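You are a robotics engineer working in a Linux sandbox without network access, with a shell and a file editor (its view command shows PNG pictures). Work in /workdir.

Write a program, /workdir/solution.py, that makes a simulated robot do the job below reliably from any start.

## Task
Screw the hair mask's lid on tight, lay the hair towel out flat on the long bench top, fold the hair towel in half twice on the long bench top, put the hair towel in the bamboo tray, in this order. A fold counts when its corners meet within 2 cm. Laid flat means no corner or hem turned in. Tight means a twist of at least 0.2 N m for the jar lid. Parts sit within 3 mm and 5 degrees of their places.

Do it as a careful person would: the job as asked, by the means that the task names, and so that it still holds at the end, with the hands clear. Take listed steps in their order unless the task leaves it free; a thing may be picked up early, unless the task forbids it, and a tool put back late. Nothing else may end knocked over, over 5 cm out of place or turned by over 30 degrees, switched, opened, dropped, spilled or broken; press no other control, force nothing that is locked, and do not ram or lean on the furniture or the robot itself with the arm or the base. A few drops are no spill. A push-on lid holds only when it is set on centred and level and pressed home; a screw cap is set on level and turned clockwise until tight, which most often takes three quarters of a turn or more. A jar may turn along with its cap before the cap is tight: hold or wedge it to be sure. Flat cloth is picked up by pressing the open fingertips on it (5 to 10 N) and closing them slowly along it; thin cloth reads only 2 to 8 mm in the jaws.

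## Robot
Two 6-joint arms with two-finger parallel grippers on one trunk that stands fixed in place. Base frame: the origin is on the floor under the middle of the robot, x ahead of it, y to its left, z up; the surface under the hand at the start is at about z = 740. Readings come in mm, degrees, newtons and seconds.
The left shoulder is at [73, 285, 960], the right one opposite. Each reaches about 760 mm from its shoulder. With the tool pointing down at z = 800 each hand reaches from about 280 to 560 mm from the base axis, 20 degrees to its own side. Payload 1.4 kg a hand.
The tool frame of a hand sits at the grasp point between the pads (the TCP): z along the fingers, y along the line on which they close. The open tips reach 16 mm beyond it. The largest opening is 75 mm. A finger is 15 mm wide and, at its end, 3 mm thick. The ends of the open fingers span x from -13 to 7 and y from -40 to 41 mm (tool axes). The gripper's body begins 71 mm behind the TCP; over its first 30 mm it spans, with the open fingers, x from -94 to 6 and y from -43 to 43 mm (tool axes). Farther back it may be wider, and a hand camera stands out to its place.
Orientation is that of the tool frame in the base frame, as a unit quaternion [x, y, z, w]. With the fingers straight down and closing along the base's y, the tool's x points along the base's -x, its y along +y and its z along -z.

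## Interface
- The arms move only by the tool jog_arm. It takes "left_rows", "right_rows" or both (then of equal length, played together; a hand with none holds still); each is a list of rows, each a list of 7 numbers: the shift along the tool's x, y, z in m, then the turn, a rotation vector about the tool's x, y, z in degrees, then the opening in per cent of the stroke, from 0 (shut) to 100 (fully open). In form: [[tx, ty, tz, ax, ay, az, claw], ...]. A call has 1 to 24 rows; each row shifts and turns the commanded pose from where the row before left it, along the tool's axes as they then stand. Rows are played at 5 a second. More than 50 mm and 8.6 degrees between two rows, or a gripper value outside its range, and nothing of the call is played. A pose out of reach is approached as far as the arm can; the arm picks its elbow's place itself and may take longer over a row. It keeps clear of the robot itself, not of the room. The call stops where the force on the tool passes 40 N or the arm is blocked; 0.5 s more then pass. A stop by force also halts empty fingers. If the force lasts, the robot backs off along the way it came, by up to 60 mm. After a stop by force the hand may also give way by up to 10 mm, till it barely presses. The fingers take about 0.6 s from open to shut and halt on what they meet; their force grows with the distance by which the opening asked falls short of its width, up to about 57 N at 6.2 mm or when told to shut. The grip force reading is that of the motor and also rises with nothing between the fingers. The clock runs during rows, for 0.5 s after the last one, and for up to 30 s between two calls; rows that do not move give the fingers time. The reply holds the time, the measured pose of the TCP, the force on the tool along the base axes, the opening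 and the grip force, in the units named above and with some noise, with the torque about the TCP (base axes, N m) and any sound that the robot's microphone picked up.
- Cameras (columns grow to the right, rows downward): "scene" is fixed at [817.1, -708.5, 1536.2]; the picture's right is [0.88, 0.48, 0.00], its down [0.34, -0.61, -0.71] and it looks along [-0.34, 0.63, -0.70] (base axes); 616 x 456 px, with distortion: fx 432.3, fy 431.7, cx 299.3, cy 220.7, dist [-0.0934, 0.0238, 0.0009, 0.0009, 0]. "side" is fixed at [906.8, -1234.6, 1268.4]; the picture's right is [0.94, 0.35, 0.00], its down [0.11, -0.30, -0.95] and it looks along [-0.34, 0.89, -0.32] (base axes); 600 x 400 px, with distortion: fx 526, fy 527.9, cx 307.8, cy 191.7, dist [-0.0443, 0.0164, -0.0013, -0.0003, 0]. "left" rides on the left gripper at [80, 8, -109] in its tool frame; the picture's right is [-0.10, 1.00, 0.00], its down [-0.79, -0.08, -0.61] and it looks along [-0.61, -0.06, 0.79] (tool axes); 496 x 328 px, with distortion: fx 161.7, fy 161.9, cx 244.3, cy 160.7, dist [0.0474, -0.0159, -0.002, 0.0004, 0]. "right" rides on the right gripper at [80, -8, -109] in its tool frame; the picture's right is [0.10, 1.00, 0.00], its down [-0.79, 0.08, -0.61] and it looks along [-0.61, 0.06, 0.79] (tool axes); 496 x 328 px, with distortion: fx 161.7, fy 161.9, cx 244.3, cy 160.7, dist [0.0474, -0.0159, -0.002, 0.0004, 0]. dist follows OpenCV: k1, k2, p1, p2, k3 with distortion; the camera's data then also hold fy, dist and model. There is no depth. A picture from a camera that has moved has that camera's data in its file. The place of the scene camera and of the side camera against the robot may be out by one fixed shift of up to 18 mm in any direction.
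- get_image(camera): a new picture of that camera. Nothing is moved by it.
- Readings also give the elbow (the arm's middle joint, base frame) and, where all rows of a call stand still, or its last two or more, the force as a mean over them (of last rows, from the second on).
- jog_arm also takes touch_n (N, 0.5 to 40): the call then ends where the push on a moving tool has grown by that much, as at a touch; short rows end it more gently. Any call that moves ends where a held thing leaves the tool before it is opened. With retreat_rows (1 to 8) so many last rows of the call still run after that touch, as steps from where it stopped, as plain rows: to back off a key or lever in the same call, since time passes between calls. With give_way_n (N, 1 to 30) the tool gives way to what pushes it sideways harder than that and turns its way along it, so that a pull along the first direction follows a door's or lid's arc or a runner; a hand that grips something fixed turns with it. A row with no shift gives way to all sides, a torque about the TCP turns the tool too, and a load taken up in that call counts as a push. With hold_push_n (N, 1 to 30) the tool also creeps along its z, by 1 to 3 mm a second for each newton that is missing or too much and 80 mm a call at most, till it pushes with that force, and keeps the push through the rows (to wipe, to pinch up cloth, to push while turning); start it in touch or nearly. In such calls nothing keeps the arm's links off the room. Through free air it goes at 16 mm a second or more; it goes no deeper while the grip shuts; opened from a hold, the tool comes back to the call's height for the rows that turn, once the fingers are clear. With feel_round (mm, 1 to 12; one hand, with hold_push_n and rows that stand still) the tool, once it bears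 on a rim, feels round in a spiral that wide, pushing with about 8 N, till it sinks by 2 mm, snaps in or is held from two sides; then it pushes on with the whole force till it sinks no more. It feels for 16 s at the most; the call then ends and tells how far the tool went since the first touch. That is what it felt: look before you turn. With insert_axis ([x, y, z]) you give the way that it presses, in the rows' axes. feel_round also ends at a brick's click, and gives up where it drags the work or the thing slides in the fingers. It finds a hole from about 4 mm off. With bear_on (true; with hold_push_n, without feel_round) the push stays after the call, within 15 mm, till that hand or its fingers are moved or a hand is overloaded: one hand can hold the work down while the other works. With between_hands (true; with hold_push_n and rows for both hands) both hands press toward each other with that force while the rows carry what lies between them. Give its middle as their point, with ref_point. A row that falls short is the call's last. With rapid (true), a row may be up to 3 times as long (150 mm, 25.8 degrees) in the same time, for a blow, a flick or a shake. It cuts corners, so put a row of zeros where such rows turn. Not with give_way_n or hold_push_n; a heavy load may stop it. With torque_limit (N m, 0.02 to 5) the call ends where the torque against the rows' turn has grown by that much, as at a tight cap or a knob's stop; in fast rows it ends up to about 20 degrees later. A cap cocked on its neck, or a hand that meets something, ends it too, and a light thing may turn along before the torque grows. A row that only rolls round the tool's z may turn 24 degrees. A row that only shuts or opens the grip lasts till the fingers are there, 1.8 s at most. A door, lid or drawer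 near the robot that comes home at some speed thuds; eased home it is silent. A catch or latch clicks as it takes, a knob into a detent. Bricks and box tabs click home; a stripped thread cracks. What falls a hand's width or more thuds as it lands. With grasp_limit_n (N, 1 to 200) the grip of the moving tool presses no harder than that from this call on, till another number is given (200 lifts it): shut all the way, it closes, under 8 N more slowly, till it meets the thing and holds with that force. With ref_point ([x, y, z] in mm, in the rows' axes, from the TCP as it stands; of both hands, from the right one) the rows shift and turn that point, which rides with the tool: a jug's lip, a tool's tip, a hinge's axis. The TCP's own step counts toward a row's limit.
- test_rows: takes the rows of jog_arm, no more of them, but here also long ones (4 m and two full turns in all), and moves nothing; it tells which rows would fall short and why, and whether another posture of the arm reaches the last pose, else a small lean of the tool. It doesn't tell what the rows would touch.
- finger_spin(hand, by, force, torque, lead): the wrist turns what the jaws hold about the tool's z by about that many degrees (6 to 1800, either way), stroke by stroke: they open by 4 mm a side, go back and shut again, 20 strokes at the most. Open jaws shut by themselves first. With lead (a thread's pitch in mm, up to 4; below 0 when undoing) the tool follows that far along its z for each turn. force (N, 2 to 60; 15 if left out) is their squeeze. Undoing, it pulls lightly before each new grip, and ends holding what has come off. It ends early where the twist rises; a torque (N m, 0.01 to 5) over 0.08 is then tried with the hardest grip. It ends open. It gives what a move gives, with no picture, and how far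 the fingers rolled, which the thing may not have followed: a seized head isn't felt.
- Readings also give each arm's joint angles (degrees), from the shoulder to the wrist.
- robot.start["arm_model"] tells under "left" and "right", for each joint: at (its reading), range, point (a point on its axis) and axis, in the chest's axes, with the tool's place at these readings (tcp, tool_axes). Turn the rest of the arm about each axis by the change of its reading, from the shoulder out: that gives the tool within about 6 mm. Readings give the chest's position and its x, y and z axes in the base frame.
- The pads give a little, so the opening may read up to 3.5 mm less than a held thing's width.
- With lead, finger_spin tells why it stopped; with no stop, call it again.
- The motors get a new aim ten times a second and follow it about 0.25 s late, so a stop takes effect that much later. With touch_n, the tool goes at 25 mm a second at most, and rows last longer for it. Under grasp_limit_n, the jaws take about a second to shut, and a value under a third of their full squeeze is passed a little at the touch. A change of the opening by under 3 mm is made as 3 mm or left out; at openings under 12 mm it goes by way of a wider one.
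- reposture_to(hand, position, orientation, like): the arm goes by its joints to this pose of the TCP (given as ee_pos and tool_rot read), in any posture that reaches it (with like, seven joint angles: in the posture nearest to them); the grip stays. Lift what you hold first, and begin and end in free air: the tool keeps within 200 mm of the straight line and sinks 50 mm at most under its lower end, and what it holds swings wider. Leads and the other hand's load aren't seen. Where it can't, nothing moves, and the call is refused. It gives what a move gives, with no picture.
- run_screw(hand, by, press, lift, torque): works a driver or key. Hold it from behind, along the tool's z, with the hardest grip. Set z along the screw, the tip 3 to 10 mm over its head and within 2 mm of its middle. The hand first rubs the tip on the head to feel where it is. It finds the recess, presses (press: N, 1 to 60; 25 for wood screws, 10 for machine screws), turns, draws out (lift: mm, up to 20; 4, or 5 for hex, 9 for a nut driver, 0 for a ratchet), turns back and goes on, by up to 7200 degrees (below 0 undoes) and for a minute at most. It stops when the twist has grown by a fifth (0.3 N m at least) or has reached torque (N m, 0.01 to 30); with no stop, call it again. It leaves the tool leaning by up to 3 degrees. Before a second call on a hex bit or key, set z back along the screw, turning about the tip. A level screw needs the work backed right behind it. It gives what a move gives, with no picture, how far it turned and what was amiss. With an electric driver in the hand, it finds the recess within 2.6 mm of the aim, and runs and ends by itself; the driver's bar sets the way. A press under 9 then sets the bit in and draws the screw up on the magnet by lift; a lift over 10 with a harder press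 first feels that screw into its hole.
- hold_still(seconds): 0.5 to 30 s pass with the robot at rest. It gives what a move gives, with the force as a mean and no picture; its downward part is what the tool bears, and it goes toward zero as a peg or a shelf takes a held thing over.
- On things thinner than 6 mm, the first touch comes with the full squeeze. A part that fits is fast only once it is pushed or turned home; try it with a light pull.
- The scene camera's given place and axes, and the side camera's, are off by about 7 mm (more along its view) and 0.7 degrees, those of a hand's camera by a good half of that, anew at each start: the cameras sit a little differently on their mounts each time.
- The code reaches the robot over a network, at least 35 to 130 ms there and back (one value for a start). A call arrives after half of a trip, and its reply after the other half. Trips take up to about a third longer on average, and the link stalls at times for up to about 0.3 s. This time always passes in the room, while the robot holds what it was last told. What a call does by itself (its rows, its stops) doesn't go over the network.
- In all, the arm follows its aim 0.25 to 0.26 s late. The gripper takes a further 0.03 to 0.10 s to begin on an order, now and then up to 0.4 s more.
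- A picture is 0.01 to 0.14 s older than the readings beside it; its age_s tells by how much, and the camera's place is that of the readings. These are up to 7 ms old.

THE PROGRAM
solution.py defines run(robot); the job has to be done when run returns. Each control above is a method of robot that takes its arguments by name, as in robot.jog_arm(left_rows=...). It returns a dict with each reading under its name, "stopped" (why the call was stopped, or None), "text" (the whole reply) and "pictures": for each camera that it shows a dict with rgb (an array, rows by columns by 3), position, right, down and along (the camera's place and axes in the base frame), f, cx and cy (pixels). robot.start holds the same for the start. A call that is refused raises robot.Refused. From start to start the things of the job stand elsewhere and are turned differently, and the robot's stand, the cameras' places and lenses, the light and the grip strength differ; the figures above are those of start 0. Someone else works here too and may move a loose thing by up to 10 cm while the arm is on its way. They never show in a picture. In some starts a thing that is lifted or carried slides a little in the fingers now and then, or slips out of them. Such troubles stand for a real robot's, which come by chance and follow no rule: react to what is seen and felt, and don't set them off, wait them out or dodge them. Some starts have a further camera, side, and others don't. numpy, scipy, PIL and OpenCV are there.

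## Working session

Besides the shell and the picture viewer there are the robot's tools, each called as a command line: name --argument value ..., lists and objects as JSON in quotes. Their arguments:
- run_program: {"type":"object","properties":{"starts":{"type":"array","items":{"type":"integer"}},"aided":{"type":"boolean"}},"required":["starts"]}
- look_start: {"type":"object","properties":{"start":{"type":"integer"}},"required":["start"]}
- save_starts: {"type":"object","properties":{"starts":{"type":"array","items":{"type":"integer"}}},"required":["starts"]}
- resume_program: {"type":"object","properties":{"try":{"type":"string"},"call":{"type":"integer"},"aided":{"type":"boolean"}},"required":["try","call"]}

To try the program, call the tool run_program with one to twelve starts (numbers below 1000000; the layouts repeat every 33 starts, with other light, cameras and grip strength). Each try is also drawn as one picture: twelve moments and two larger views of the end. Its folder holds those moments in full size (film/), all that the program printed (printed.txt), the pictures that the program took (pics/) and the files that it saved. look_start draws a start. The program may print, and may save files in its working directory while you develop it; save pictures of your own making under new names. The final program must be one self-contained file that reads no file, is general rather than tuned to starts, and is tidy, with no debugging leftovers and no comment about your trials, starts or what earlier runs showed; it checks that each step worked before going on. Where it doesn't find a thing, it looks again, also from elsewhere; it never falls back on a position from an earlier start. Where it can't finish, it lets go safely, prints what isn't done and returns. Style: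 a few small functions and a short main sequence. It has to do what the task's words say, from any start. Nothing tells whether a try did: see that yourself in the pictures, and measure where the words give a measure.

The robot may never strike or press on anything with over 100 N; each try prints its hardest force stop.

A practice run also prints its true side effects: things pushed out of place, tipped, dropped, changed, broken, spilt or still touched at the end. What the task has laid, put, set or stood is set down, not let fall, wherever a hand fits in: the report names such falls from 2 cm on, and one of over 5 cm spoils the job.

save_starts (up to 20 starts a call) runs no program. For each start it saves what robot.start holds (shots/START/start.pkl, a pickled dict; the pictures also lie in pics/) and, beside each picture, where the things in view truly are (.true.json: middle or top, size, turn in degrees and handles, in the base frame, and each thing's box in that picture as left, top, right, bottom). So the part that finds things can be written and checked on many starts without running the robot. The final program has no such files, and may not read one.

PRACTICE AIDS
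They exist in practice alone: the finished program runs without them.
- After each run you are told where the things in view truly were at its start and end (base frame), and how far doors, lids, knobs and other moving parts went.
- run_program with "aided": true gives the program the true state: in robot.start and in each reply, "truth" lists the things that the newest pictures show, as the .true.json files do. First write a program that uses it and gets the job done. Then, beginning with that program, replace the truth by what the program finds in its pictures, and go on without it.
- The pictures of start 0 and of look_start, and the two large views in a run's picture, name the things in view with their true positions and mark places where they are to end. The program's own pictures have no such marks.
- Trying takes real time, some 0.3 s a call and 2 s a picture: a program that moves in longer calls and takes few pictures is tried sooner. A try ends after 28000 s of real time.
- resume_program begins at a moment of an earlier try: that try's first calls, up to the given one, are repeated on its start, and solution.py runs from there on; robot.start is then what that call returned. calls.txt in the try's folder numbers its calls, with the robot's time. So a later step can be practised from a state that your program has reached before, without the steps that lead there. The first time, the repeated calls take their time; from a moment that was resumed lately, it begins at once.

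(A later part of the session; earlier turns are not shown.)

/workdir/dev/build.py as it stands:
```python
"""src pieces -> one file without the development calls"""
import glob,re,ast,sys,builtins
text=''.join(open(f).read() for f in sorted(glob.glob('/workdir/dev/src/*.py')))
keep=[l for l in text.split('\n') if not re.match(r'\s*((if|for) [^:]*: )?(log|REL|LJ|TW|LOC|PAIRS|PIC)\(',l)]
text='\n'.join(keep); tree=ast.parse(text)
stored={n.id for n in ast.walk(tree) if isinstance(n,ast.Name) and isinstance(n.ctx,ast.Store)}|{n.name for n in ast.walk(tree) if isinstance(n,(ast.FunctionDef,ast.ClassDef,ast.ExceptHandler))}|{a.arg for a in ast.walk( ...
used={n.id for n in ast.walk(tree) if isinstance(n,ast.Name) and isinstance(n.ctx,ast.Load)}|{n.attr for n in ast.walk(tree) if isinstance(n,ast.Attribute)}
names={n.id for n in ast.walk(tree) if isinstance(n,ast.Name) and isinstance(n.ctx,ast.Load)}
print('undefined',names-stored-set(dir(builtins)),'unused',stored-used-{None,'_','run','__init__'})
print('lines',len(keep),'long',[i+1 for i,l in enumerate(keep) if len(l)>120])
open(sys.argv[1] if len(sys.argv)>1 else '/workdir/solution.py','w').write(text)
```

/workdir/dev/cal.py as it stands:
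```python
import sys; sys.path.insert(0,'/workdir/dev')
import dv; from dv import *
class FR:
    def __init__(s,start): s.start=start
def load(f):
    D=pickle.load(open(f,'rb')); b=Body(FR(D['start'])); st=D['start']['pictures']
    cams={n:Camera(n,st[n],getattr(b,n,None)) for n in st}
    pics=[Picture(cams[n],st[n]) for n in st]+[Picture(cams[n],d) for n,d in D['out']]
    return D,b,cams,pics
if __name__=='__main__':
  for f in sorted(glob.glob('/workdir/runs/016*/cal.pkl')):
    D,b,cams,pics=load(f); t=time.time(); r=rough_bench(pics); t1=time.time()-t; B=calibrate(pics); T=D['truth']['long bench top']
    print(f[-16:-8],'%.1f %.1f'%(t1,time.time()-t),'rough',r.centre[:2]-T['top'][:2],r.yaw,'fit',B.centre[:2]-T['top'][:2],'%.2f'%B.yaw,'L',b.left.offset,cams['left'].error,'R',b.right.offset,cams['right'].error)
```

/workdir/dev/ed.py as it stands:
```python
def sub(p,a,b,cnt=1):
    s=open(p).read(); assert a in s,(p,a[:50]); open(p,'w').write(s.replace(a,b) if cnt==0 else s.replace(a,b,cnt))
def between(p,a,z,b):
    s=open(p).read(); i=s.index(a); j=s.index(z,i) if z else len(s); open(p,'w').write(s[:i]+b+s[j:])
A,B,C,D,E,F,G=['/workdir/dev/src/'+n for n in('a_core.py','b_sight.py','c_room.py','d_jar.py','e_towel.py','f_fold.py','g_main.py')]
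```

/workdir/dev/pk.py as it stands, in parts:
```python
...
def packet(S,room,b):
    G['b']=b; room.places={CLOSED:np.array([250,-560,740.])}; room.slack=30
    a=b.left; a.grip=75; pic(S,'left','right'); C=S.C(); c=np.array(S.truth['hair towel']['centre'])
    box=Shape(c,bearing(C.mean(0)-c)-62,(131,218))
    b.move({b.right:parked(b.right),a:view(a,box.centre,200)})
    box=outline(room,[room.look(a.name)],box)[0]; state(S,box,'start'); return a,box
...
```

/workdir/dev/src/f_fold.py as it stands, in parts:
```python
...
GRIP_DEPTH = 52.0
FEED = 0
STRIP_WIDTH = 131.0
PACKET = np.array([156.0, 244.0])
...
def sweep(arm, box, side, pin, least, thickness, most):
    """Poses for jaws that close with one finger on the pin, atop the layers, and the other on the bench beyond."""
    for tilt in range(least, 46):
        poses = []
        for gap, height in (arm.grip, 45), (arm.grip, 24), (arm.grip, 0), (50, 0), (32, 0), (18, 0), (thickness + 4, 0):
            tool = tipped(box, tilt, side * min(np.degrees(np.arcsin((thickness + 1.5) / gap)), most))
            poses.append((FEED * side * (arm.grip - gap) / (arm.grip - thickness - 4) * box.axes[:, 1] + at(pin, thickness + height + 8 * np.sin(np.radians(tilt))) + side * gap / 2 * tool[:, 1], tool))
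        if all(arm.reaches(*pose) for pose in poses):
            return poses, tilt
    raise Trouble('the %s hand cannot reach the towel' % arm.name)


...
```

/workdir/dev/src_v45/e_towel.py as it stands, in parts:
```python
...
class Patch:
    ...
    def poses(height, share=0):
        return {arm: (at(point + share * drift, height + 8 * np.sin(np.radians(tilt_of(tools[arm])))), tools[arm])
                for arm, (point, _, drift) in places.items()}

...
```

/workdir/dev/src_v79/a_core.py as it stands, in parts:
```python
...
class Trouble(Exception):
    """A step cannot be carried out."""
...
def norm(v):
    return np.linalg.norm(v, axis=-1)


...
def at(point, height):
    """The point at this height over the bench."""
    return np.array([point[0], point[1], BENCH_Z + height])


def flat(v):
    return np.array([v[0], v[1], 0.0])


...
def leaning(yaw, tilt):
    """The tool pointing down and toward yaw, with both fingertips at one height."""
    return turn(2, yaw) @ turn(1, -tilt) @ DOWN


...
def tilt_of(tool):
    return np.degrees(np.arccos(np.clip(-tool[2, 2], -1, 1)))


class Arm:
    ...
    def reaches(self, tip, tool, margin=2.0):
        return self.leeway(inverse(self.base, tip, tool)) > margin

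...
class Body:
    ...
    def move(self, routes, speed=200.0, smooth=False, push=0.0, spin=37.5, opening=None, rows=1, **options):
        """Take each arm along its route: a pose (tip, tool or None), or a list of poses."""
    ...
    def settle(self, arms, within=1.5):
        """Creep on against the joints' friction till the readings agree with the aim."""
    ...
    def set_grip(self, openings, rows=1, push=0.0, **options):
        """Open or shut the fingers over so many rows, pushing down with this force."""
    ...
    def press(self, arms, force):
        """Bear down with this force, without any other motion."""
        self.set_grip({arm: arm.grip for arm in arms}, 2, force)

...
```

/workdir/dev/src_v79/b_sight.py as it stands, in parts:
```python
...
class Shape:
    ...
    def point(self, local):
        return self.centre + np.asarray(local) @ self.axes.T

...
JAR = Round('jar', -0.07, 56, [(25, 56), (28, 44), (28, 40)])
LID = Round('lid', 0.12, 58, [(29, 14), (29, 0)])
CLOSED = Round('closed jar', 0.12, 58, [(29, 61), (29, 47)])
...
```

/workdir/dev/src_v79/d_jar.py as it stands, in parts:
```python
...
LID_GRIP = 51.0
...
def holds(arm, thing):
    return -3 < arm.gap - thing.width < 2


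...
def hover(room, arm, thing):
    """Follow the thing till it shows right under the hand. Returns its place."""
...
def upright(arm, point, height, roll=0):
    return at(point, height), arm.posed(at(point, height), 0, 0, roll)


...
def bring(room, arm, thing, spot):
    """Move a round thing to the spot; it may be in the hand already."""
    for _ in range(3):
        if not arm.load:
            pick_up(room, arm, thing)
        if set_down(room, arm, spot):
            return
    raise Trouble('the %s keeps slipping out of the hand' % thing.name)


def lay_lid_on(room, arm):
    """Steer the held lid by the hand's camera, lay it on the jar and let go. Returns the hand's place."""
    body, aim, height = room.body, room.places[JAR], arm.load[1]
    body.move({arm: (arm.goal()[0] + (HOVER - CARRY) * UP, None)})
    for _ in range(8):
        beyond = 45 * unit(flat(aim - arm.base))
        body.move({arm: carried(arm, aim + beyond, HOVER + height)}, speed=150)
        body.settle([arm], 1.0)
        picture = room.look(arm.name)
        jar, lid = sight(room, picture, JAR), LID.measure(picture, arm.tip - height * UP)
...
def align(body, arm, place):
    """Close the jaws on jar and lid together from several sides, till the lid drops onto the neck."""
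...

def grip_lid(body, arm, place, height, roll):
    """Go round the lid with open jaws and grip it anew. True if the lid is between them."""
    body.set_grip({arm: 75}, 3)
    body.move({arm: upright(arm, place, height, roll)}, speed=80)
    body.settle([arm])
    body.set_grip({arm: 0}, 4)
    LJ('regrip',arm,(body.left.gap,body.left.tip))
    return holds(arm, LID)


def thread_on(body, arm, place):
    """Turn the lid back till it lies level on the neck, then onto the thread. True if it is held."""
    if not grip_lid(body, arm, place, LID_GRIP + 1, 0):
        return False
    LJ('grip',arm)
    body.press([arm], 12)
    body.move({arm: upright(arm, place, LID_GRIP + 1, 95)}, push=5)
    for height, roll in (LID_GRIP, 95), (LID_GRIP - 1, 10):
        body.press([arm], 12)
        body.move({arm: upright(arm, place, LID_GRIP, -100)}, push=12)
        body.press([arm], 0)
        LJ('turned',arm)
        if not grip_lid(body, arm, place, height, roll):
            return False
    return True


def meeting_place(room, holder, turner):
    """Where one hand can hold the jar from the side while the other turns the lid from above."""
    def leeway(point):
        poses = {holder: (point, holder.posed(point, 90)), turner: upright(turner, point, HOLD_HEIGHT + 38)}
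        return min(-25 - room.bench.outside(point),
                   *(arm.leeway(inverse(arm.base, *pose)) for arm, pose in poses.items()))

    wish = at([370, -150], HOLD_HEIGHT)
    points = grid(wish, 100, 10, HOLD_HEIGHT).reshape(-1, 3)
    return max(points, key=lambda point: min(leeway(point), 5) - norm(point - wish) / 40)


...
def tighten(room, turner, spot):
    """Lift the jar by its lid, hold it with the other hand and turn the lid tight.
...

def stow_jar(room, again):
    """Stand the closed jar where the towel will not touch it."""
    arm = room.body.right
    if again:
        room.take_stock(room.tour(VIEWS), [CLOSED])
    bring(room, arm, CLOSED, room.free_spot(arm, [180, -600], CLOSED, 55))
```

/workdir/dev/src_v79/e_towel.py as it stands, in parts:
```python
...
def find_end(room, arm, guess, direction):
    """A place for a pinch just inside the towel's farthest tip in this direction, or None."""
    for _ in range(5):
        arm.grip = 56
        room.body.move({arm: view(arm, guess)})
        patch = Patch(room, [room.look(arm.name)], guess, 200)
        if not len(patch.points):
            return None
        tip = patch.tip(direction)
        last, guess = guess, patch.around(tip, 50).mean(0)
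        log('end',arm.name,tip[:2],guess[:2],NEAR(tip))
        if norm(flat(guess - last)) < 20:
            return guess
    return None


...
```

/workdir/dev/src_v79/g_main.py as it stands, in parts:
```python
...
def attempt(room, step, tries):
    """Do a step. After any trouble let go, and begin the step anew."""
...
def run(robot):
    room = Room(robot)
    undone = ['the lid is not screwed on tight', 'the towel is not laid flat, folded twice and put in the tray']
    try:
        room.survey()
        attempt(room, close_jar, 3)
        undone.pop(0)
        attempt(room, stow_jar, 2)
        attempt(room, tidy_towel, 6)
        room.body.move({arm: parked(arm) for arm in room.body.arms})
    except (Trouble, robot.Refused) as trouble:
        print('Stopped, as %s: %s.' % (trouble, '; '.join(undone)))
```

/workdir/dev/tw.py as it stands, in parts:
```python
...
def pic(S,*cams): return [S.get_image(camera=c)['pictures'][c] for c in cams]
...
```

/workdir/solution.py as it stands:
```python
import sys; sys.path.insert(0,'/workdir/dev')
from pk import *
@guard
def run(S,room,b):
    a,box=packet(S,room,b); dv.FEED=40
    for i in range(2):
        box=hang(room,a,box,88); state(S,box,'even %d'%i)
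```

```bash
cd /workdir; grep -v sway runs/078_start50/printed.txt | cut -c1-190 | head -120; cat dev/jp.py | head -60; cat dev/tw.py
```

```text
Stopped, as the lid slipped out of the hand: the lid is not screwed on tight; the towel is not laid flat, folded twice and put in the tray.
from dv import *
import dv
N={JAR:'hair mask jar',LID:'jar lid',CLOSED:'hair mask jar'}
G={}
def ERR(t,s): return None if s is None or s is False else (s-G['S'].T(N[t]))[:2]
def REL(tag,a,t):
    S=G['S']; T=S.truth[N[t]]; log(tag,t.name,'gap',a.gap,'obj-tip',S.T(N[t])-a.tip,'tilt',T['tilt'],'tip',a.tip-[0,0,740],'miss',a.tip-a.goal()[0])
dv.ERR=ERR; dv.REL=REL
def LJ(tag,a,more=''):
    S=G['S']; j,l=S.truth['hair mask jar'],S.truth['jar lid']
    log(tag,'[%d]'%S.n,'lid-jar',S.T('jar lid')-S.T('hair mask jar'),'tilts',l['tilt'],j['tilt'],'yaws',l['yaw'],j['yaw'],'jar-tip',(j['centre']-a.tip)[:2],'tip',a.tip-[0,0,740],'roll %.1f'%a.q[5],'Tz %.2f'%a.torque[2],'gap',a.gap,more)
dv.LJ=LJ
def NEAR(p):
    C=G['S'].C(); i=norm((C-p)[:,:2]).argmin(); return 'corner %d off %s z %.0f'%(i,(C[i]-p)[:2],C[i,2]-740)
def TW(tag): G['S'].tw(tag)
dv.NEAR=NEAR; dv.TW=TW
dv.G=G
def LOC(box,tag):
    S=G['S']; L=np.c_[(S.C()-box.centre)@box.axes,S.C()[:,2]-740]
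    log('   ',tag,'[%d]'%S.n,' '.join('(%d,%d,%d)'%tuple(c.round()) for c in L),'top',S.truth['hair towel']['top_z']-740,'tips',*[np.r_[(a.tip-box.centre)@box.axes,a.tip[2]-740,a.gap].round() for a in G['b'].arms if a.tip[2]<940 or a.grip==0])
def PAIRS(box):
    C=G['S'].C()[:,:2]; D=norm(C[:,None]-C[None]); log('    PAIRS 01 %.0f 23 %.0f | 03 %.0f 12 %.0f | all %.0f'%(D[0,1],D[2,3],D[0,3],D[1,2],D.max()),'open',G['S'].truth['hair towel']['lies_open'])
def PIC(a): G['S'].get_image(camera=a.name)
def TRAYERR(t):
    T=G['S'].truth.get('bamboo tray')
    return None if t is None or T is None else np.r_[(t.centre-T['centre'])[:2],wrap(t.yaw-T['yaw'],90)]
dv.LOC,dv.PAIRS,dv.PIC,dv.TRAYERR=LOC,PAIRS,PIC,TRAYERR
def state(S,box,tag):
    """corner offsets (lateral, along, z) against their mean, in layer order"""
    C=S.C(); C=C[np.argsort(C[:,2])]; L=(C-C.mean(0))@box.axes; C=S.C(); D=norm(C[:,None,:2]-C[None,:,:2])
    log('##',tag,'along',L[:,1].round(),'lat',L[:,0].round(),'z',np.sort(C[:,2]-740).round(),'| pairs %.0f all %.0f'%(max(D[0,1],D[2,3],D[0,3],D[1,2]),D.max()))
dv.state=state
from jp import *
import copy
def P(*x): return np.array(x,float)
def boot(robot,fresh=False):
    """Room, from a cached survey where there is one"""
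    S=Spy(robot); G['S']=S
    f='/workdir/dev/cache/%d.pkl'%startno()
    if not S.start.get('pictures') or 'left' not in S.start['pictures'] or 'right' not in S.start['pictures'] or 'left_ee_pos' not in S.start:
        r=S.hold_still(seconds=0.5); S.start=dict(r,pictures={c:S.get_image(camera=c)['pictures'][c] for c in ('scene','left','right')})
    room=Room(S)
    if os.path.exists(f) and not fresh:
        D=pickle.load(open(f,'rb'))
        for a in room.body.arms: a.offset=D['off'][a.name]
        room.body.update(room.body.reply)
        for a in room.body.arms: a.rest()
        for n,c in room.cameras.items(): c.error,c.wood,c.light=D['cam'][n]
        for k in('bench','tray','board','heap'): setattr(room,k,Shape(*D[k]))
    else:
        room.survey(); save(room)
    return S,room,room.body
def save(room):
    D=dict(off={a.name:a.offset for a in room.body.arms},cam={n:(c.error,c.wood,c.light) for n,c in room.cameras.items()})
    for k in('bench','tray','board','heap'): s=getattr(room,k); D[k]=(s.centre,s.yaw,s.size,s.height)
    pickle.dump(D,open('/workdir/dev/cache/%d.pkl'%startno(),'wb'))
def pic(S,*cams): return [S.get_image(camera=c)['pictures'][c] for c in cams]
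def ends(S):
    """corners as far-left, far-right, near-left, near-right of a roughly flat towel"""
    C=S.C(); pairs=sorted([(0,3),(1,2)],key=lambda p:-C[list(p),0].sum())
    return [k for p in pairs for k in sorted(p,key=lambda k:-C[k,1])]
def tpinch(b,T,opening=37,push=7,rows=8,h=50):
    """T: arm->(point,tool)"""
    for a in T: a.grip=opening
    b.move({a:(at(p,h),R) for a,(p,R) in T.items()})
    b.move({a:(p+UP*(8*np.sin(np.radians(tilt_of(R)))+5),R) for a,(p,R) in T.items()},speed=100)
    b.settle(list(T))
    b.set_grip({a:opening for a in T},2,push); b.set_grip({a:0 for a in T},rows,push)
def guard(job):
    def run(robot):
        try: job(*boot(robot))
        except Exception:
            import traceback; log('ERROR',*[l.strip()[-90:] for l in traceback.format_exc().split('\n') if 'File' in l or ': ' in l][-4:])
    return run
def runno(): return int(os.getcwd().split('/')[-1].split('_')[0])
def cbox(S,yaw):
    C=S.C(); return boxed(C,yaw)
def pairs(S,box,tag):
    """long-fold corner offsets in the box's frame: top minus bottom"""
    C=S.C(); out=[]
    for i,j in ((0,1),(2,3)):
        lo,hi=sorted((i,j),key=lambda k:C[k,2]); out.append('%s z%.0f'%(((C[hi]-C[lo])@box.axes).round(),C[hi,2]-740))
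    t=S.truth['hair towel']; log(tag,'[%d]'%S.n,*out,'open',t['lies_open'],'top',t['top_z']-740)
def side_places(room,box,v):
    """pinch places on the short hems, v from the middle, by each hand's own picture"""
    b=room.body; out={}
    b.move({a:view(a,box.point([0,200*a.sign]),200) for a in b.arms})
    for a in b.arms:
        pt=Patch(room,[room.look(a.name)],box.point([0,200*a.sign]),200,4)
        L=(pt.points-box.centre)@box.axes; end=L[:,1]*a.sign; m=end>np.percentile(end,99)-60
        lo,hi=L[m,0].min(),L[m,0].max(); mid=(lo+hi)/2; u=end[abs(L[:,0]-mid-v)<10].max()
        C=(G['S'].C()-box.centre)@box.axes; C=C[C[:,1]*a.sign>0]
        log('side',a.name,'%.0f %.0f u %.0f'%(lo,hi,u),'true',np.sort(C[:,0]).round(),C[:,1].round())
        out[a]=box.point([mid+v,(u-27)*a.sign])
    return out
def tsheet(S,yaw=15):
    """true frame of a flat towel"""
    C=S.C(); u=(C[0]+C[1]-C[2]-C[3]); u=u*np.sign(u[1]); return Shape(C.mean(0),bearing(u)-90,(WIDTH,LENGTH))
def way(b,box,half,yaw,*stops):
    return {a:[a.pose(at(box.point([x,half*a.sign]),h),0,yaw=yaw) for x,h in stops] for a in b.arms}
def loc(S,box,tag):
    L=np.c_[(S.C()-box.centre)@box.axes,S.C()[:,2]-740]; log(tag,'[%d]'%S.n,' '.join('(%d,%d,%d)'%tuple(c.round()) for c in L),'top',S.truth['hair towel']['top_z']-740,'tips',*[np.r_[(a.tip-box.centre)@box.axes,a.tip[2]-740,a.gap].round() for a in G['b'].arms])
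def rolled(a,p,yaw,pitch=0): return a.pose(p,pitch,np.clip(wrap(yaw-bearing(p-a.base)),-100,100))
def way(b,box,half,yaw,*stops):
    return {a:[rolled(a,at(box.point([x,half*a.sign]),h),yaw) for x,h in stops] for a in b.arms}
def end_corners(room,a,box):
    """the two corners at this hand's end, by its own picture, in the box's frame"""
    p=room.look(a.name); pt=Patch(room,[p],box.point([0,200*a.sign]),200,4)
    L=(pt.points-box.centre)@box.axes*[1,a.sign]; end=np.percentile(L[:,1],99.5); m=L[:,1]>end-40
    lo,hi=np.percentile(L[m,0],[0.3,99.7]); mid=(lo+hi)/2
    side=[L[(abs(L[:,0]-mid-k*50)<15),1].max() for k in(-1,1)]
    C=(G['S'].C()-box.centre)@box.axes; C=C[C[:,1]*a.sign>0]
    log('  end',a.name,'%.0f %.0f mid %.1f u'%(lo,hi,mid),np.round(side),'true',np.sort(C[:,0]).round(),C[:,1].round())
    return mid,np.mean(side)
def rolled(a,p,yaw,pitch=0):
    """jaws across the yaw as nearly as the roll allows"""
    for tilt in sorted(range(-20,90),key=lambda t:abs(t-pitch)):
        roll=0
        for _ in range(4): roll=np.clip(roll+wrap(yaw-yaw_of(a.posed(p,tilt,0,roll))),-111,111)
        tool=a.posed(p,tilt,0,roll)
        if a.reaches(p,tool): return p,tool
    raise Trouble('no reach %s'%p)
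def way(b,box,half,*stops):
    return {a:[rolled(a,at(box.point([x,half*a.sign]),h),box.yaw-90*a.sign) for x,h in stops] for a in b.arms}
def swung(b,box,half,tools,*stops):
    out={}
    for a in b.arms:
        out[a]=[]
        for x,h,lean in stops:
            p=at(box.point([x,half*a.sign]),h)
            for extra in range(0,60,2):
                tool=rotation(-(lean+extra)*box.axes[:,1])@tools[a]
                if a.reaches(p,tool): break
            else: raise Trouble('no reach %s %s'%(a.name,(x,h,lean)))
            out[a].append((p,tool))
    return out
def swing1(a,box,tool,axis,*stops):
    """stops: x,y,h,lean about the box's axis"""
    out=[]
    for x,y,h,lean in stops:
        p=at(box.point([x,y]),h)
        for extra in range(0,60,2):
            t=rotation(lean*box.axes[:,axis]); t=rotation(-extra*(t@tool)[:,1])@t@tool
            if a.reaches(p,t): break
        else: raise Trouble('no reach %s %s'%(a.name,(x,y,h,lean)))
        if extra: log('  extra',extra,x,y,h)
        out.append((p,t))
    return {a:out}
def strip_box(S):
    C=S.C(); u=(C[0]+C[1]-C[2]-C[3]); u=u*np.sign(u[1]); yaw=bearing(u)-90
    return Shape(C.mean(0)-62*heading(yaw),yaw,(124,LENGTH))
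def seen(room,a,box,tag=''):
    pt=Patch(room,[room.look(a.name)],box.centre,260,6); L=(pt.points-box.centre)@box.axes
    m=abs(L[:,0])<30; c=abs(L[:,1])<60
    log('  seen',tag,'u',L[m,1].min().round(),L[m,1].max().round(),'v',L[c,0].min().round(),L[c,0].max().round()); return (L[c,0].min()+L[c,0].max())/2,(L[m,1].min()+L[m,1].max())/2
def leaned(arm, point, tool, toward, least=0):
    for lean in range(least, 75, 2):
        turned = rotation(lean * np.cross(toward, UP)) @ tool
        if arm.reaches(point, turned): return point, turned
    raise Trouble('no reach %s'%point)
def low_look(S,room,box,tag):
    """left hand looks at the open end from low down"""
    b=room.body; a=b.left; a.grip=75
    b.move({b.right:parked(b.right),a:a.pose(at(box.point([30,150]),90),20,yaw=box.yaw-90)})
    b.move({a:a.pose(at(box.point([30,140]),25),42,yaw=box.yaw-90)}); pic(S,'left'); LOC(box,tag)
    b.move({a:a.pose(at(box.point([30,150]),90),20,yaw=box.yaw-90)})
```

```bash
cd /workdir; ls runs/078_start50 | head -20; cat dev/dv.py; cat dev/lg.sh; for f in runs/078_start50/*.txt; do echo $f; wc -l $f; done
```

```text
calls.txt
film
film.png
log.txt
pics
printed.txt
solution.py
"""development harness: loads src pieces, logs to a file, keeps truth"""
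import glob,os,sys,time,pickle
for _f in sorted(glob.glob('/workdir/dev/src/*.py')):
    exec(compile(open(_f).read(),_f,'exec'))
np.set_printoptions(precision=1,suppress=True,linewidth=220)
def startno(): return int(os.getcwd().split('start')[-1].split('_')[0])
_log=[None]
def log(*a):
    if _log[0] is None: _log[0]=open('log.txt','a')
    print(*a,file=_log[0],flush=True)
class Spy:
    def __init__(s,robot):
        s.r=robot; s.start=robot.start; s.Refused=robot.Refused; s.truth={}; s.n=0; s.last=0; s.t=0; s.note(robot.start); s.t0=time.time()
    def note(s,r):
        if 'time_s' not in r and 'pictures' not in r: return r
        for t in r.get('truth') or []:
            s.truth[t['name']]=t
            if t['name'] in('bamboo tray','jar board'):
                was=s.__dict__.setdefault('was',{}).setdefault(t['name'],t['centre'])
                if norm(np.array(was)-t['centre'])>2.5: log('   MOVED',s.n,t['name'],np.array(t['centre'])-was); s.was[t['name']]=t['centre']
        s.t=r.get('time_s',s.t)
        if r.get('stopped'): log('   STOP',s.n,r['stopped'][:80])
        for line in (r.get('text') or '').split('\n'):
            m=re.search(r'(\w+) hand out of reach[^(]*\((.*?);',line)
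            if m and (m.group(1),m.group(2)[6:])!=getattr(s,'last',0): log('   SHORT',s.n,*m.groups())
            if m: s.last=(m.group(1),m.group(2)[6:])
        for k in r:
            if 'sound' in k or 'short' in k or 'heard' in k: log('   NOTE',s.n,k,r[k])
        return r
    def __getattr__(s,k):
        def f(**a):
            s.n+=1; return s.note(getattr(s.r,k)(**a))
        return f
    def T(s,n): return np.array(s.truth[n]['centre'])
    def C(s): return np.array(s.truth['hair towel']['own_corners'])
    def tw(s,tag=''):
        t=s.truth['hair towel']; log('%s [%d t%.0f r%.0f]'%(tag,s.n,s.t,time.time()-s.t0),'towel',' '.join('(%d,%d,%d)'%(c[0],c[1],c[2]-740) for c in t['own_corners']),t['lies_open'],'top',t['top_z']-740)
#!/bin/bash
# lg.sh RUN [grep pattern]
for d in /workdir/runs/$(printf %03d $1)_*; do echo "== ${d##*_}"; grep -E "${2:-.}" $d/log.txt | cut -c1-${3:-200}; done
runs/078_start50/calls.txt
307 runs/078_start50/calls.txt
runs/078_start50/log.txt
107 runs/078_start50/log.txt
runs/078_start50/printed.txt
1 runs/078_start50/printed.txt
```

```bash
cd /workdir; grep -v sway runs/078_start50/log.txt | cut -c1-175
```

```text
seen jar [ 345.7 -242.1  740. ] [ 2.7 -0.1] tilt 0
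gripped jar gap 54.9 obj-tip [-1.4 -0.6 13.6] tilt 0 tip [ 344.4 -242.4   14.4] miss [-1.3 -0.3 -1.6]
set jar gap 74.8 obj-tip [-0.8  0.  15.3] tilt 0 tip [ 378.8 -131.    12.7] miss [-1.2 -1.  -2.3]
seen lid [ 322.7 -457.4  741.3] [4.7 0.6] tilt 0
gripped lid gap 0.0 obj-tip [-0.3 58.7  5.8] tilt 0 tip [ 325.3 -457.7    1.2] miss [ 2.6 -0.3 -1.3]
seen lid [ 330.4 -383.   740. ] [3.4 1. ] tilt 0
seen lid [ 330.1 -383.8  740. ] [3.1 0.2] tilt 0
gripped lid gap 56.8 obj-tip [-3.9  0.8  5.6] tilt 0 tip [ 330.9 -383.8    2.4] miss [ 0.8  0.  -0.1]
lay: jar [ 381.8 -130.9  740. ] [3.8 0.1] lid [ 0.5  0.7 -2.5] [3.8 1.2]
over [79] lid-jar [ 0.  0. 43.] tilts 1 0 yaws 43.0 -37.0 jar-tip [-3.3 -0.3] tip [ 381.3 -130.7   66.7] roll 0.1 Tz 0.00 gap 56.8 
laid [82] lid-jar [ 0.  0. 29.] tilts 0 0 yaws 43.0 -37.0 jar-tip [-3.1 -1.1] tip [ 381.1 -129.9   51.6] roll -0.2 Tz 0.02 gap 75.0 
clamp [85] lid-jar [ 0.  0. 29.] tilts 0 0 yaws 43.0 -37.0 jar-tip [-3.2 -0.8] tip [ 381.2 -130.2   30.5] roll -0.3 Tz 0.03 gap 74.6 
clamp [89] lid-jar [ 0.  0. 29.] tilts 0 0 yaws 42.0 -37.0 jar-tip [-1.3  1.5] tip [ 381.3 -131.5   32.2] roll 90.0 Tz -0.01 gap 74.6 
clamp [93] lid-jar [ 0.  0. 29.] tilts 0 0 yaws 42.0 -37.0 jar-tip [-1.4  1.1] tip [ 382.4 -131.1   31.7] roll 45.1 Tz -0.05 gap 74.8 
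clamp [99] lid-jar [ 0.  0. 29.] tilts 0 0 yaws 42.0 -37.0 jar-tip [-0.5  0.8] tip [ 381.5 -130.8   31.8] roll -0.1 Tz 0.01 gap 74.6 
regrip [104] lid-jar [ 0.  0. 29.] tilts 0 0 yaws 42.0 -37.0 jar-tip [-1.5  0.4] tip [ 382.5 -130.4   52.7] roll -0.1 Tz 0.01 gap 57.0 (75.0, array([365.7, 450.7, 957.6]))
grip [104] lid-jar [ 0.  0. 29.] tilts 0 0 yaws 42.0 -37.0 jar-tip [-1.5  0.4] tip [ 382.5 -130.4   52.7] roll -0.1 Tz 0.01 gap 57.0 
turned [110] lid-jar [-1.  0. 28.] tilts 1 1 yaws -64.0 51.0 jar-tip [-0.9  1.9] tip [ 382.9 -131.9   50.2] roll -100.0 Tz -0.02 gap 57.0 
regrip [115] lid-jar [ 0.  0. 27.] tilts 0 0 yaws -65.0 50.0 jar-tip [-1.4  1.2] tip [ 382.4 -131.2   51.4] roll 95.3 Tz -0.01 gap 57.0 (75.0, array([365.7, 450.7, 957.4]))
turned [119] lid-jar [ 0.  0. 26.] tilts 0 0 yaws 87.0 46.0 jar-tip [-0.8  0.1] tip [ 380.8 -132.1   50.1] roll -99.9 Tz -0.05 gap 57.0 
regrip [124] lid-jar [ 0.  0. 26.] tilts 0 0 yaws 87.0 46.0 jar-tip [-2.3 -1.6] tip [ 382.3 -130.4   49.5] roll 10.1 Tz 0.04 gap 56.4 (75.0, array([365.6, 450.5, 957.3]))
   STOP 126 stopped in row 8 (right hand): the held thing left the tool; the commanded pose 
up [129] lid-jar [ 0.  0. 26.] tilts 0 0 yaws 80.0 40.0 jar-tip [ 8.2 13. ] tip [ 369.8 -150.   205.2] roll 10.0 Tz -0.02 gap 0.0 
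TROUBLE 129 the lid slipped out of the hand
    [129 t168 r225] towel (413,-391,3) (537,-418,3) (603,-496,12) (436,-603,5) 0.32 top 52.0
seen closed jar [ 382.  -135.8  740. ] [4.  1.2] tilt 0
seen closed jar [ 382.3 -138.   740. ] [ 4.3 -1. ] tilt 0
clamp [169] lid-jar [ 0.  0. 26.] tilts 0 0 yaws 80.0 39.0 jar-tip [0.6 1.6] tip [ 378.4 -140.6   28.3] roll -0.0 Tz 0.02 gap 75.0 
clamp [175] lid-jar [ 0.  0. 26.] tilts 0 0 yaws 80.0 39.0 jar-tip [-1.9  0.2] tip [ 381.9 -138.2   32.2] roll 89.8 Tz -0.01 gap 75.0 
clamp [181] lid-jar [ 0.  0. 26.] tilts 0 0 yaws 79.0 39.0 jar-tip [-1.1  0.9] tip [ 382.1 -138.9   30.8] roll 45.4 Tz -0.01 gap 74.6 
clamp [187] lid-jar [ 0.  0. 26.] tilts 0 0 yaws 79.0 39.0 jar-tip [-2.2 -0.8] tip [ 383.2 -137.2   33.6] roll -0.2 Tz 0.00 gap 74.6 
regrip [191] lid-jar [ 0.  0. 26.] tilts 0 0 yaws 79.0 39.0 jar-tip [-2.  -0.9] tip [ 383.  -137.1   52.7] roll 0.2 Tz -0.04 gap 56.6 (75.0, array([371.9, 447.5, 951.5]))
grip [191] lid-jar [ 0.  0. 26.] tilts 0 0 yaws 79.0 39.0 jar-tip [-2.  -0.9] tip [ 383.  -137.1   52.7] roll 0.2 Tz -0.04 gap 56.6 
turned [197] lid-jar [ 0.  0. 25.] tilts 1 1 yaws -27.0 49.0 jar-tip [-0.5  0.8] tip [ 382.5 -139.8   50.6] roll -99.9 Tz 0.07 gap 56.6 
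regrip [203] lid-jar [ 0.  0. 25.] tilts 0 0 yaws -27.0 49.0 jar-tip [ 1.1 -1.8] tip [ 381.9 -137.2   51. ] roll 95.4 Tz -0.02 gap 56.4 (75.0, array([371.5, 447.5, 951. ]))
turned [207] lid-jar [ 0.  0. 25.] tilts 0 0 yaws 126.0 -155.0 jar-tip [-2.6  3.4] tip [ 376.6 -128.4   51. ] roll -99.7 Tz 0.09 gap 56.4 
regrip [214] lid-jar [-1.  0. 25.] tilts 0 0 yaws 144.0 -137.0 jar-tip [-18.8 -14. ] tip [ 384.8 -137.    51.5] roll 10.2 Tz -0.01 gap 48.5 (75.0, array([371.2, 447.4, 950.9])
TROUBLE 214 the lid fell off the jar
    [214 t299 r365] towel (413,-391,3) (537,-418,3) (603,-496,12) (436,-603,5) 0.32 top 52.0
seen closed jar [ 369.1 -151.   740. ] [ 3.1 -0. ] tilt 0
seen closed jar [ 369.1 -150.7  740. ] [3.1 0.3] tilt 0
clamp [251] lid-jar [ 0.  0. 25.] tilts 0 0 yaws 144.0 -138.0 jar-tip [-2.1  0.6] tip [ 368.1 -151.6   30.5] roll -0.1 Tz 0.00 gap 75.0 
clamp [258] lid-jar [ 0.  0. 25.] tilts 0 0 yaws 144.0 -137.0 jar-tip [-1.1  0.2] tip [ 367.1 -151.2   30.4] roll 89.8 Tz 0.00 gap 74.8 
clamp [264] lid-jar [ 0.  0. 25.] tilts 0 0 yaws 144.0 -137.0 jar-tip [-2.6 -0.1] tip [ 370.6 -150.9   32.4] roll 45.1 Tz 0.00 gap 75.0 
clamp [271] lid-jar [ 0.  0. 25.] tilts 0 0 yaws 145.0 -137.0 jar-tip [-1.3 -0.8] tip [ 369.3 -149.2   32.2] roll 0.2 Tz -0.02 gap 74.8 
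regrip [277] lid-jar [ 0.  0. 25.] tilts 0 0 yaws 145.0 -137.0 jar-tip [0.2 0.4] tip [ 367.8 -150.4   52.1] roll -0.1 Tz -0.03 gap 56.8 (75.0, array([365.7, 450.9, 957.7]))
grip [277] lid-jar [ 0.  0. 25.] tilts 0 0 yaws 145.0 -137.0 jar-tip [0.2 0.4] tip [ 367.8 -150.4   52.1] roll -0.1 Tz -0.03 gap 56.8 
turned [283] lid-jar [ 0.  0. 25.] tilts 0 0 yaws 39.0 117.0 jar-tip [-1.7 -1.7] tip [ 363.7 -151.3   51.6] roll -99.4 Tz 0.02 gap 56.8 
regrip [288] lid-jar [ 0.  0. 25.] tilts 0 0 yaws 42.0 121.0 jar-tip [-1.3  1. ] tip [ 369.3 -151.    50.6] roll 95.2 Tz -0.04 gap 56.8 (75.0, array([365.7, 450.6, 957. ]))
turned [292] lid-jar [ 0.  1. 25.] tilts 0 0 yaws -165.0 -86.0 jar-tip [-2.2  0.6] tip [ 364.2 -146.6   51. ] roll -99.3 Tz 0.03 gap 56.8 
regrip [299] lid-jar [ 0.  0. 25.] tilts 0 0 yaws -165.0 -87.0 jar-tip [-3.3 -1.4] tip [ 370.3 -149.6   51.3] roll 10.0 Tz -0.02 gap 56.4 (75.0, array([365.5, 450.6, 956.7]))
   STOP 301 stopped in row 11 (right hand): the held thing left the tool; the commanded pose
up [303] lid-jar [ 0.  0. 25.] tilts 0 0 yaws -175.0 -96.0 jar-tip [ 9.4 -9.7] tip [ 370.6 -150.3  206.7] roll 10.1 Tz -0.04 gap 0.0 
TROUBLE 303 the lid slipped out of the hand
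    [303 t434 r522] towel (413,-391,3) (537,-418,3) (603,-496,12) (436,-603,5) 0.32 top 52.0
END 307 t 445
```

```bash
cd /workdir/dev; cat > _e.py <<'EOF'
from ed import *
sub(F,"FEED = 0\n","")
sub(F,"poses.append((FEED * side * (arm.grip - gap) / (arm.grip - thickness - 4) * box.axes[:, 1] + at(pin, thickness + height + 8 * np.sin(np.radians(tilt))) + side * gap / 2 * tool[:, 1], tool))",
"pinning = at(pin, thickness + height + 8 * np.sin(np.radians(tilt)))\n            poses.append((pinning + side * gap / 2 * tool[:, 1], tool))")
between(D,"def grip_lid","def meeting_place",'''def grip_lid(body, arm, place, height, roll):
    """Go round the lid with open jaws and grip it anew. True if the lid is between them."""
    body.set_grip({arm: 75}, 3)
    body.move({arm: upright(arm, place, height, roll)}, speed=80)
    body.settle([arm])
    body.set_grip({arm: 0}, 4)
    LJ('regrip',arm,(body.left.gap,body.left.tip))
    return holds(arm, LID)


def thread_on(body, arm, place):
    """Turn the lid back till it lies level on the neck, then onto the thread. Returns where the jar then stands."""
    for height, roll in (LID_GRIP + 1, 0), (LID_GRIP, 95):
        if not grip_lid(body, arm, place, height, roll):
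            raise Trouble('the lid is not on the jar')
        if roll < 95:
            body.press([arm], 12)
            body.move({arm: upright(arm, place, height, 95)}, push=5)
        body.press([arm], 12)
        body.move({arm: upright(arm, place, LID_GRIP, -100)}, push=12)
        body.press([arm], 0)
        LJ('turned',arm)
        if norm(flat(arm.tip - place)) > 4:
            place = at(arm.tip, 0)
            body.move({arm: upright(arm, place, LID_GRIP, -100)}, speed=60)
    return place


''')
between(D,"    for _ in range(3):\n        place = at(lay_lid_on","def stow_jar",'''    for _ in range(3):
        if arm.load:
            place = at(lay_lid_on(room, arm), 0)
            align(body, arm, place)
            place = thread_on(body, arm, place)
        else:
            place = at(hover(room, arm, CLOSED), 0)
        room.places = {JAR: place}
        if not grip_lid(body, arm, place, LID_GRIP - 1, 10):
            raise Trouble('the lid is not on the jar')
        if tighten(room, arm, place):
            room.places = {CLOSED: place}
            return
    raise Trouble('the lid does not take to the thread')


''')
sub(G,"attempt(room, close_jar, 3)","attempt(room, close_jar, 8)")
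sub(G,"attempt(room, stow_jar, 2)","attempt(room, stow_jar, 4)")
sub(D,'''    for _ in range(3):
        if not arm.load:
            pick_up''','''    for _ in range(5):
        if not arm.load:
            pick_up''')
EOF
python _e.py; python build.py /tmp/sol.py; cat last.py
```

```text
undefined set() unused set()
lines 1874 long [799, 1689]
import cv2,glob,numpy as np,sys
# last.py RUN n cols: the last n pictures -> /tmp/s.png
fs=sorted(glob.glob('/workdir/runs/%s*/pics/*.png'%sys.argv[1]),key=lambda f:int(f.split('/')[-1].split('_')[0])); n=int(sys.argv[2]); c=int(sys.argv[3]); ims=[]
for f in fs[-n:]:
    im=cv2.resize(cv2.imread(f),(496,328)); cv2.putText(im,f.split('/')[-1],(4,14),0,0.5,(0,255,255),1); ims.append(im)
while len(ims)%c: ims.append(0*ims[0])
cv2.imwrite('/tmp/s.png',np.vstack([np.hstack(ims[i:i+c]) for i in range(0,len(ims),c)]))
```

```bash
cd /workdir; cat > solution.py <<'EOF'
import sys; sys.path.insert(0,'/workdir/dev')
from pk import *
def cam_pose(a,target,off,yaw,tilts=range(0,60,3)):
    """camera at target+off"""
    for t in tilts:
        tool=leaning(yaw,t); tip=target+off-tool@(np.array([83,8,-125.]))
        if a.reaches(tip,tool) and tip[2]>775: return tip,tool
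    return None
@guard
def run(S,room,b):
    a,box=packet(S,room,b)
    c=box.point(box.size/2); log('corner',c,box.yaw)
    for off,yaw,t0 in (((20,110,150),-90,0),((70,90,150),-100,0),((50,130,120),-100,20),((30,150,100),-90,30),((90,60,160),-110,0)):
        o=box.axes@off[:2]+off[2]*UP
        p=cam_pose(a,c,o,box.yaw+yaw,range(t0,60,3)); log(off,yaw,None if p is None else (p[0],tilt_of(p[1])))
        if p:
            b.move({a:p}); pic(S,'left')
    log(S.C())
EOF
```

```text
(no output)
```

resume_program --try "runs/078_start48" --call 332 --aided true

```text
start 48: the program ran to its end; ended at 537 s after 16 calls; force stops 0; side effects: none; picture: runs/087_start48/film.png
truly, at the start (base frame, mm): hair mask jar middle [346.0, -396.0, 773.0], turned 82.0 degrees; jar lid middle [397.0, -480.0, 747.0], turned -69.0 degrees; hair towel middle [619.0, -405.0, 760.0], its own corners [[562.0, -298.0, 743.0], [685.0, -320.0, 743.0], [686.0, -334.0, 762.0], [594.0, -508.0, 743.0]], 28% lying open; long bench top top [635.0, 135.0, 740.0], turned -90.0 degrees; towel basket top [464.0, 283.0, 745.0], turned -72.0 degrees; jar board middle [326.0, -295.0, 744.0], turned -94.0 degrees; bamboo tray middle [464.0, 283.0, 755.0], turned -72.0 degrees
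truly, at the end (base frame, mm): hair mask jar middle [279.0, -525.0, 768.0], turned 163.0 degrees; jar lid middle [279.0, -525.0, 792.0], turned -159.0 degrees; hair towel middle [454.0, -109.0, 752.0], its own corners [[498.0, 10.0, 749.0], [494.0, 12.0, 743.0], [488.0, -20.0, 763.0], [492.0, 11.0, 755.0]], 28% lying open; long bench top top [635.0, 135.0, 740.0], turned -90.0 degrees; towel basket top [464.0, 283.0, 745.0], turned -72.0 degrees; bamboo tray middle [464.0, 283.0, 755.0], turned -72.0 degrees; jar board middle [326.0, -295.0, 744.0], turned -94.0 degrees
```

```bash
cd /workdir; grep -v sway runs/087_start48/log.txt; ls runs/087_start48/pics; python - <<'EOF'
import cv2,glob,numpy as np
fs=sorted(glob.glob('/workdir/runs/087*/pics/*left.png'))[-4:]
ims=[cv2.resize(cv2.imread(f),None,fx=1.6,fy=1.6,interpolation=cv2.INTER_CUBIC) for f in fs]
cv2.imwrite('/tmp/s.png',np.vstack([np.hstack(ims[:2]),np.hstack(ims[2:])]))
EOF
```

```text
## start along [  8.   6.   8. -22.] lat [ 3.  6.  0. -9.] z [ 3.  9. 15. 23.] | pairs 33 all 33
corner [519.5  -0.8 740. ] 10.145544052124023
(20, 110, 150) -90 (array([534.9, -19. , 816.3]), np.float64(26.999999999999996))
(70, 90, 150) -100 (array([564.9, -49.8, 883.7]), np.float64(54.0))
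(50, 130, 120) -100 (array([538.1,  10.8, 777.4]), np.float64(22.999999999999993))
(30, 150, 100) -90 (array([539. ,  15.2, 780.4]), np.float64(32.99999999999999))
(90, 60, 160) -110 None
[[498.  10. 749.]
 [494.  12. 743.]
 [488. -20. 763.]
 [492.  11. 755.]]
378_right.json
378_right.png
380_scene.json
380_scene.png
381_left.json
381_left.png
382_right.json
382_right.png
383_left.json
383_left.png
384_right.json
384_right.png
386_left.json
386_left.png
388_left.json
388_left.png
390_left.json
390_left.png
392_left.json
392_left.png
394_left.json
394_left.png
```

View /tmp/s.png

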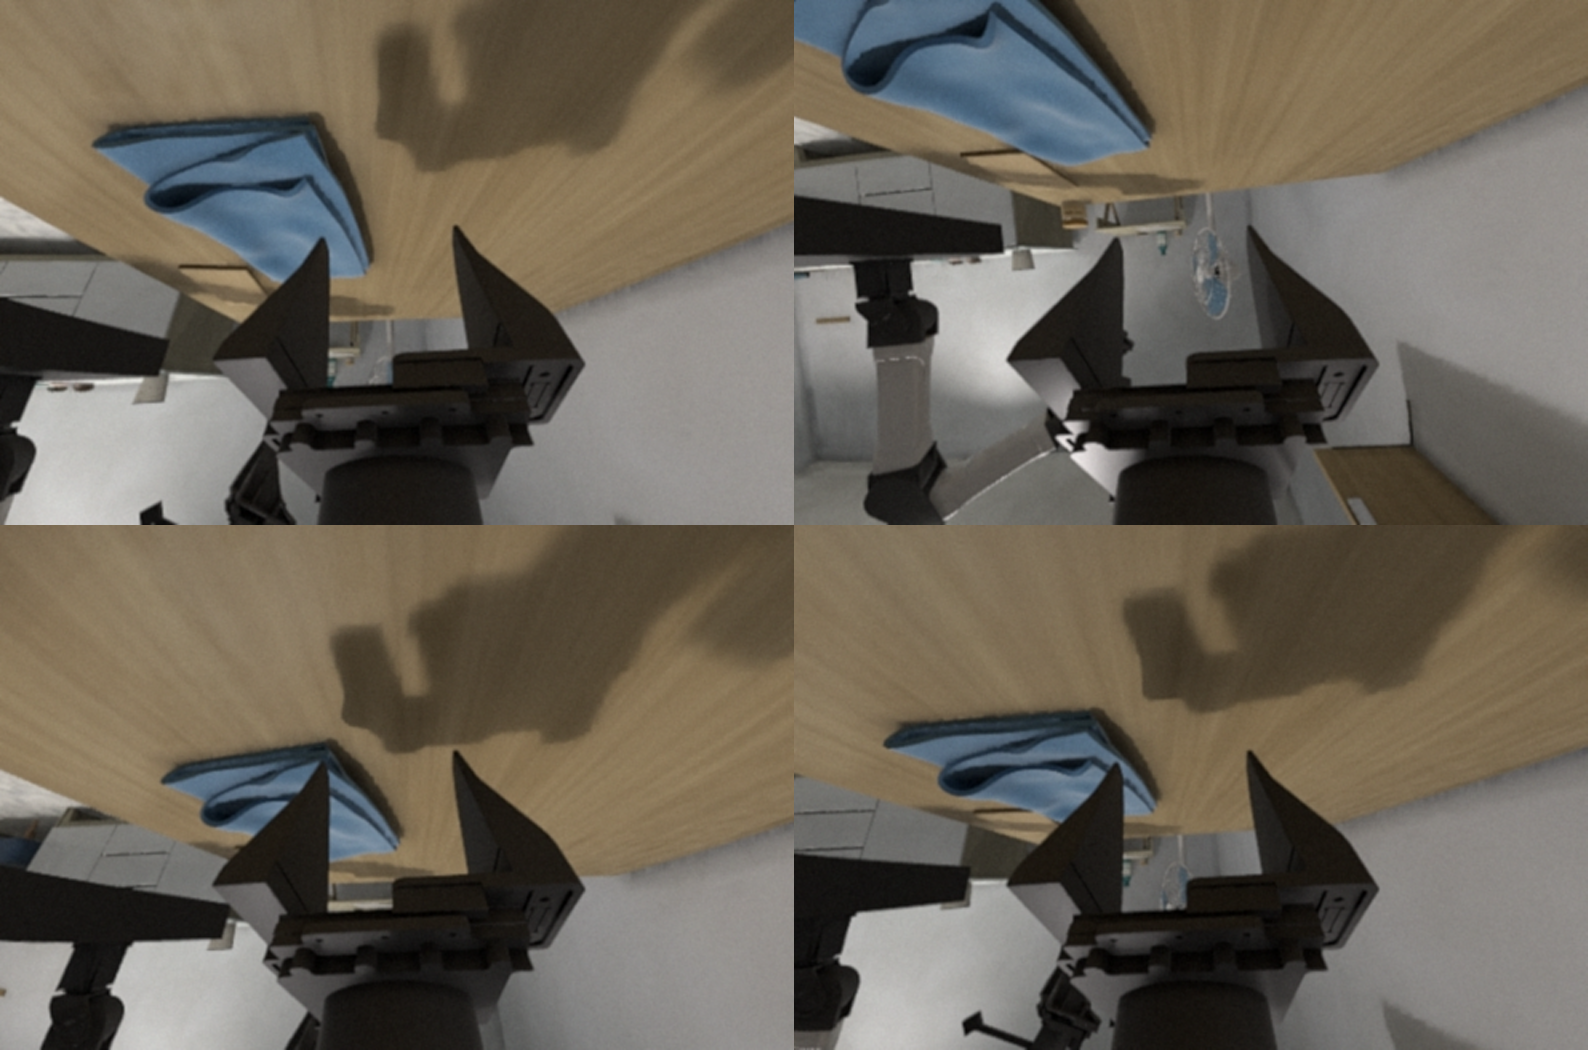

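```bash
cd /workdir; cat dev/t_ortho.py | head -30; python - <<'EOF'
import cv2,glob,numpy as np
fs=['/workdir/runs/087_start48/pics/386_left.png']
ims=[cv2.resize(cv2.imread(f),None,fx=2.5,fy=2.5,interpolation=cv2.INTER_CUBIC) for f in fs]
cv2.imwrite('/tmp/s.png',ims[0])
EOF
```

```text
import sys; sys.path.insert(0,'/workdir/dev')
from cal import *
import warnings; warnings.simplefilter('ignore')
rows=[]
for f in sorted(glob.glob('/workdir/runs/016*/cal.pkl')):
    g=f.replace('cal.pkl','fit2.pkl')
    if not os.path.exists(g):
        D,b,cams,pics=load(f); B=calibrate(pics); pickle.dump((D['truth'],b,cams,pics,B),open(g,'wb'))
    T,b,cams,pics,B=pickle.load(open(g,'rb'))
    c=np.array(T['jar board']['centre']); G=grid(c,200,2,8); W=[];V=[];GG=[]
    for p in pics:
        s=p.colours(p.pixels(B.point(np.random.uniform(-.5,.5,(3000,2))*B.size))); s=s[warmth(s)>.06]
        if len(s)<50: continue
        w=np.median(warmth(s)); v=np.percentile(s.sum(-1),70); C=p.colours(p.pixels(G)); ok=(C.sum(-1)>.4*v)|(warmth(C)<-.1)
        ok&=norm(G-p.place)/p.focal[0]<3.2
        W.append(np.where(ok,warmth(C)/w,np.nan)); V.append(np.where(ok,C.sum(-1)/v,np.nan))
    w=np.nan_to_num(np.nanmedian(W,0)); v=np.nan_to_num(np.nanpercentile(V,75,axis=0))
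    rows.append(np.vstack([np.clip((w-.4)*200,0,255),np.clip((v-.5)*300,0,255)]).astype(np.uint8))
cv2.imwrite('/tmp/a.png',np.hstack(rows))
```

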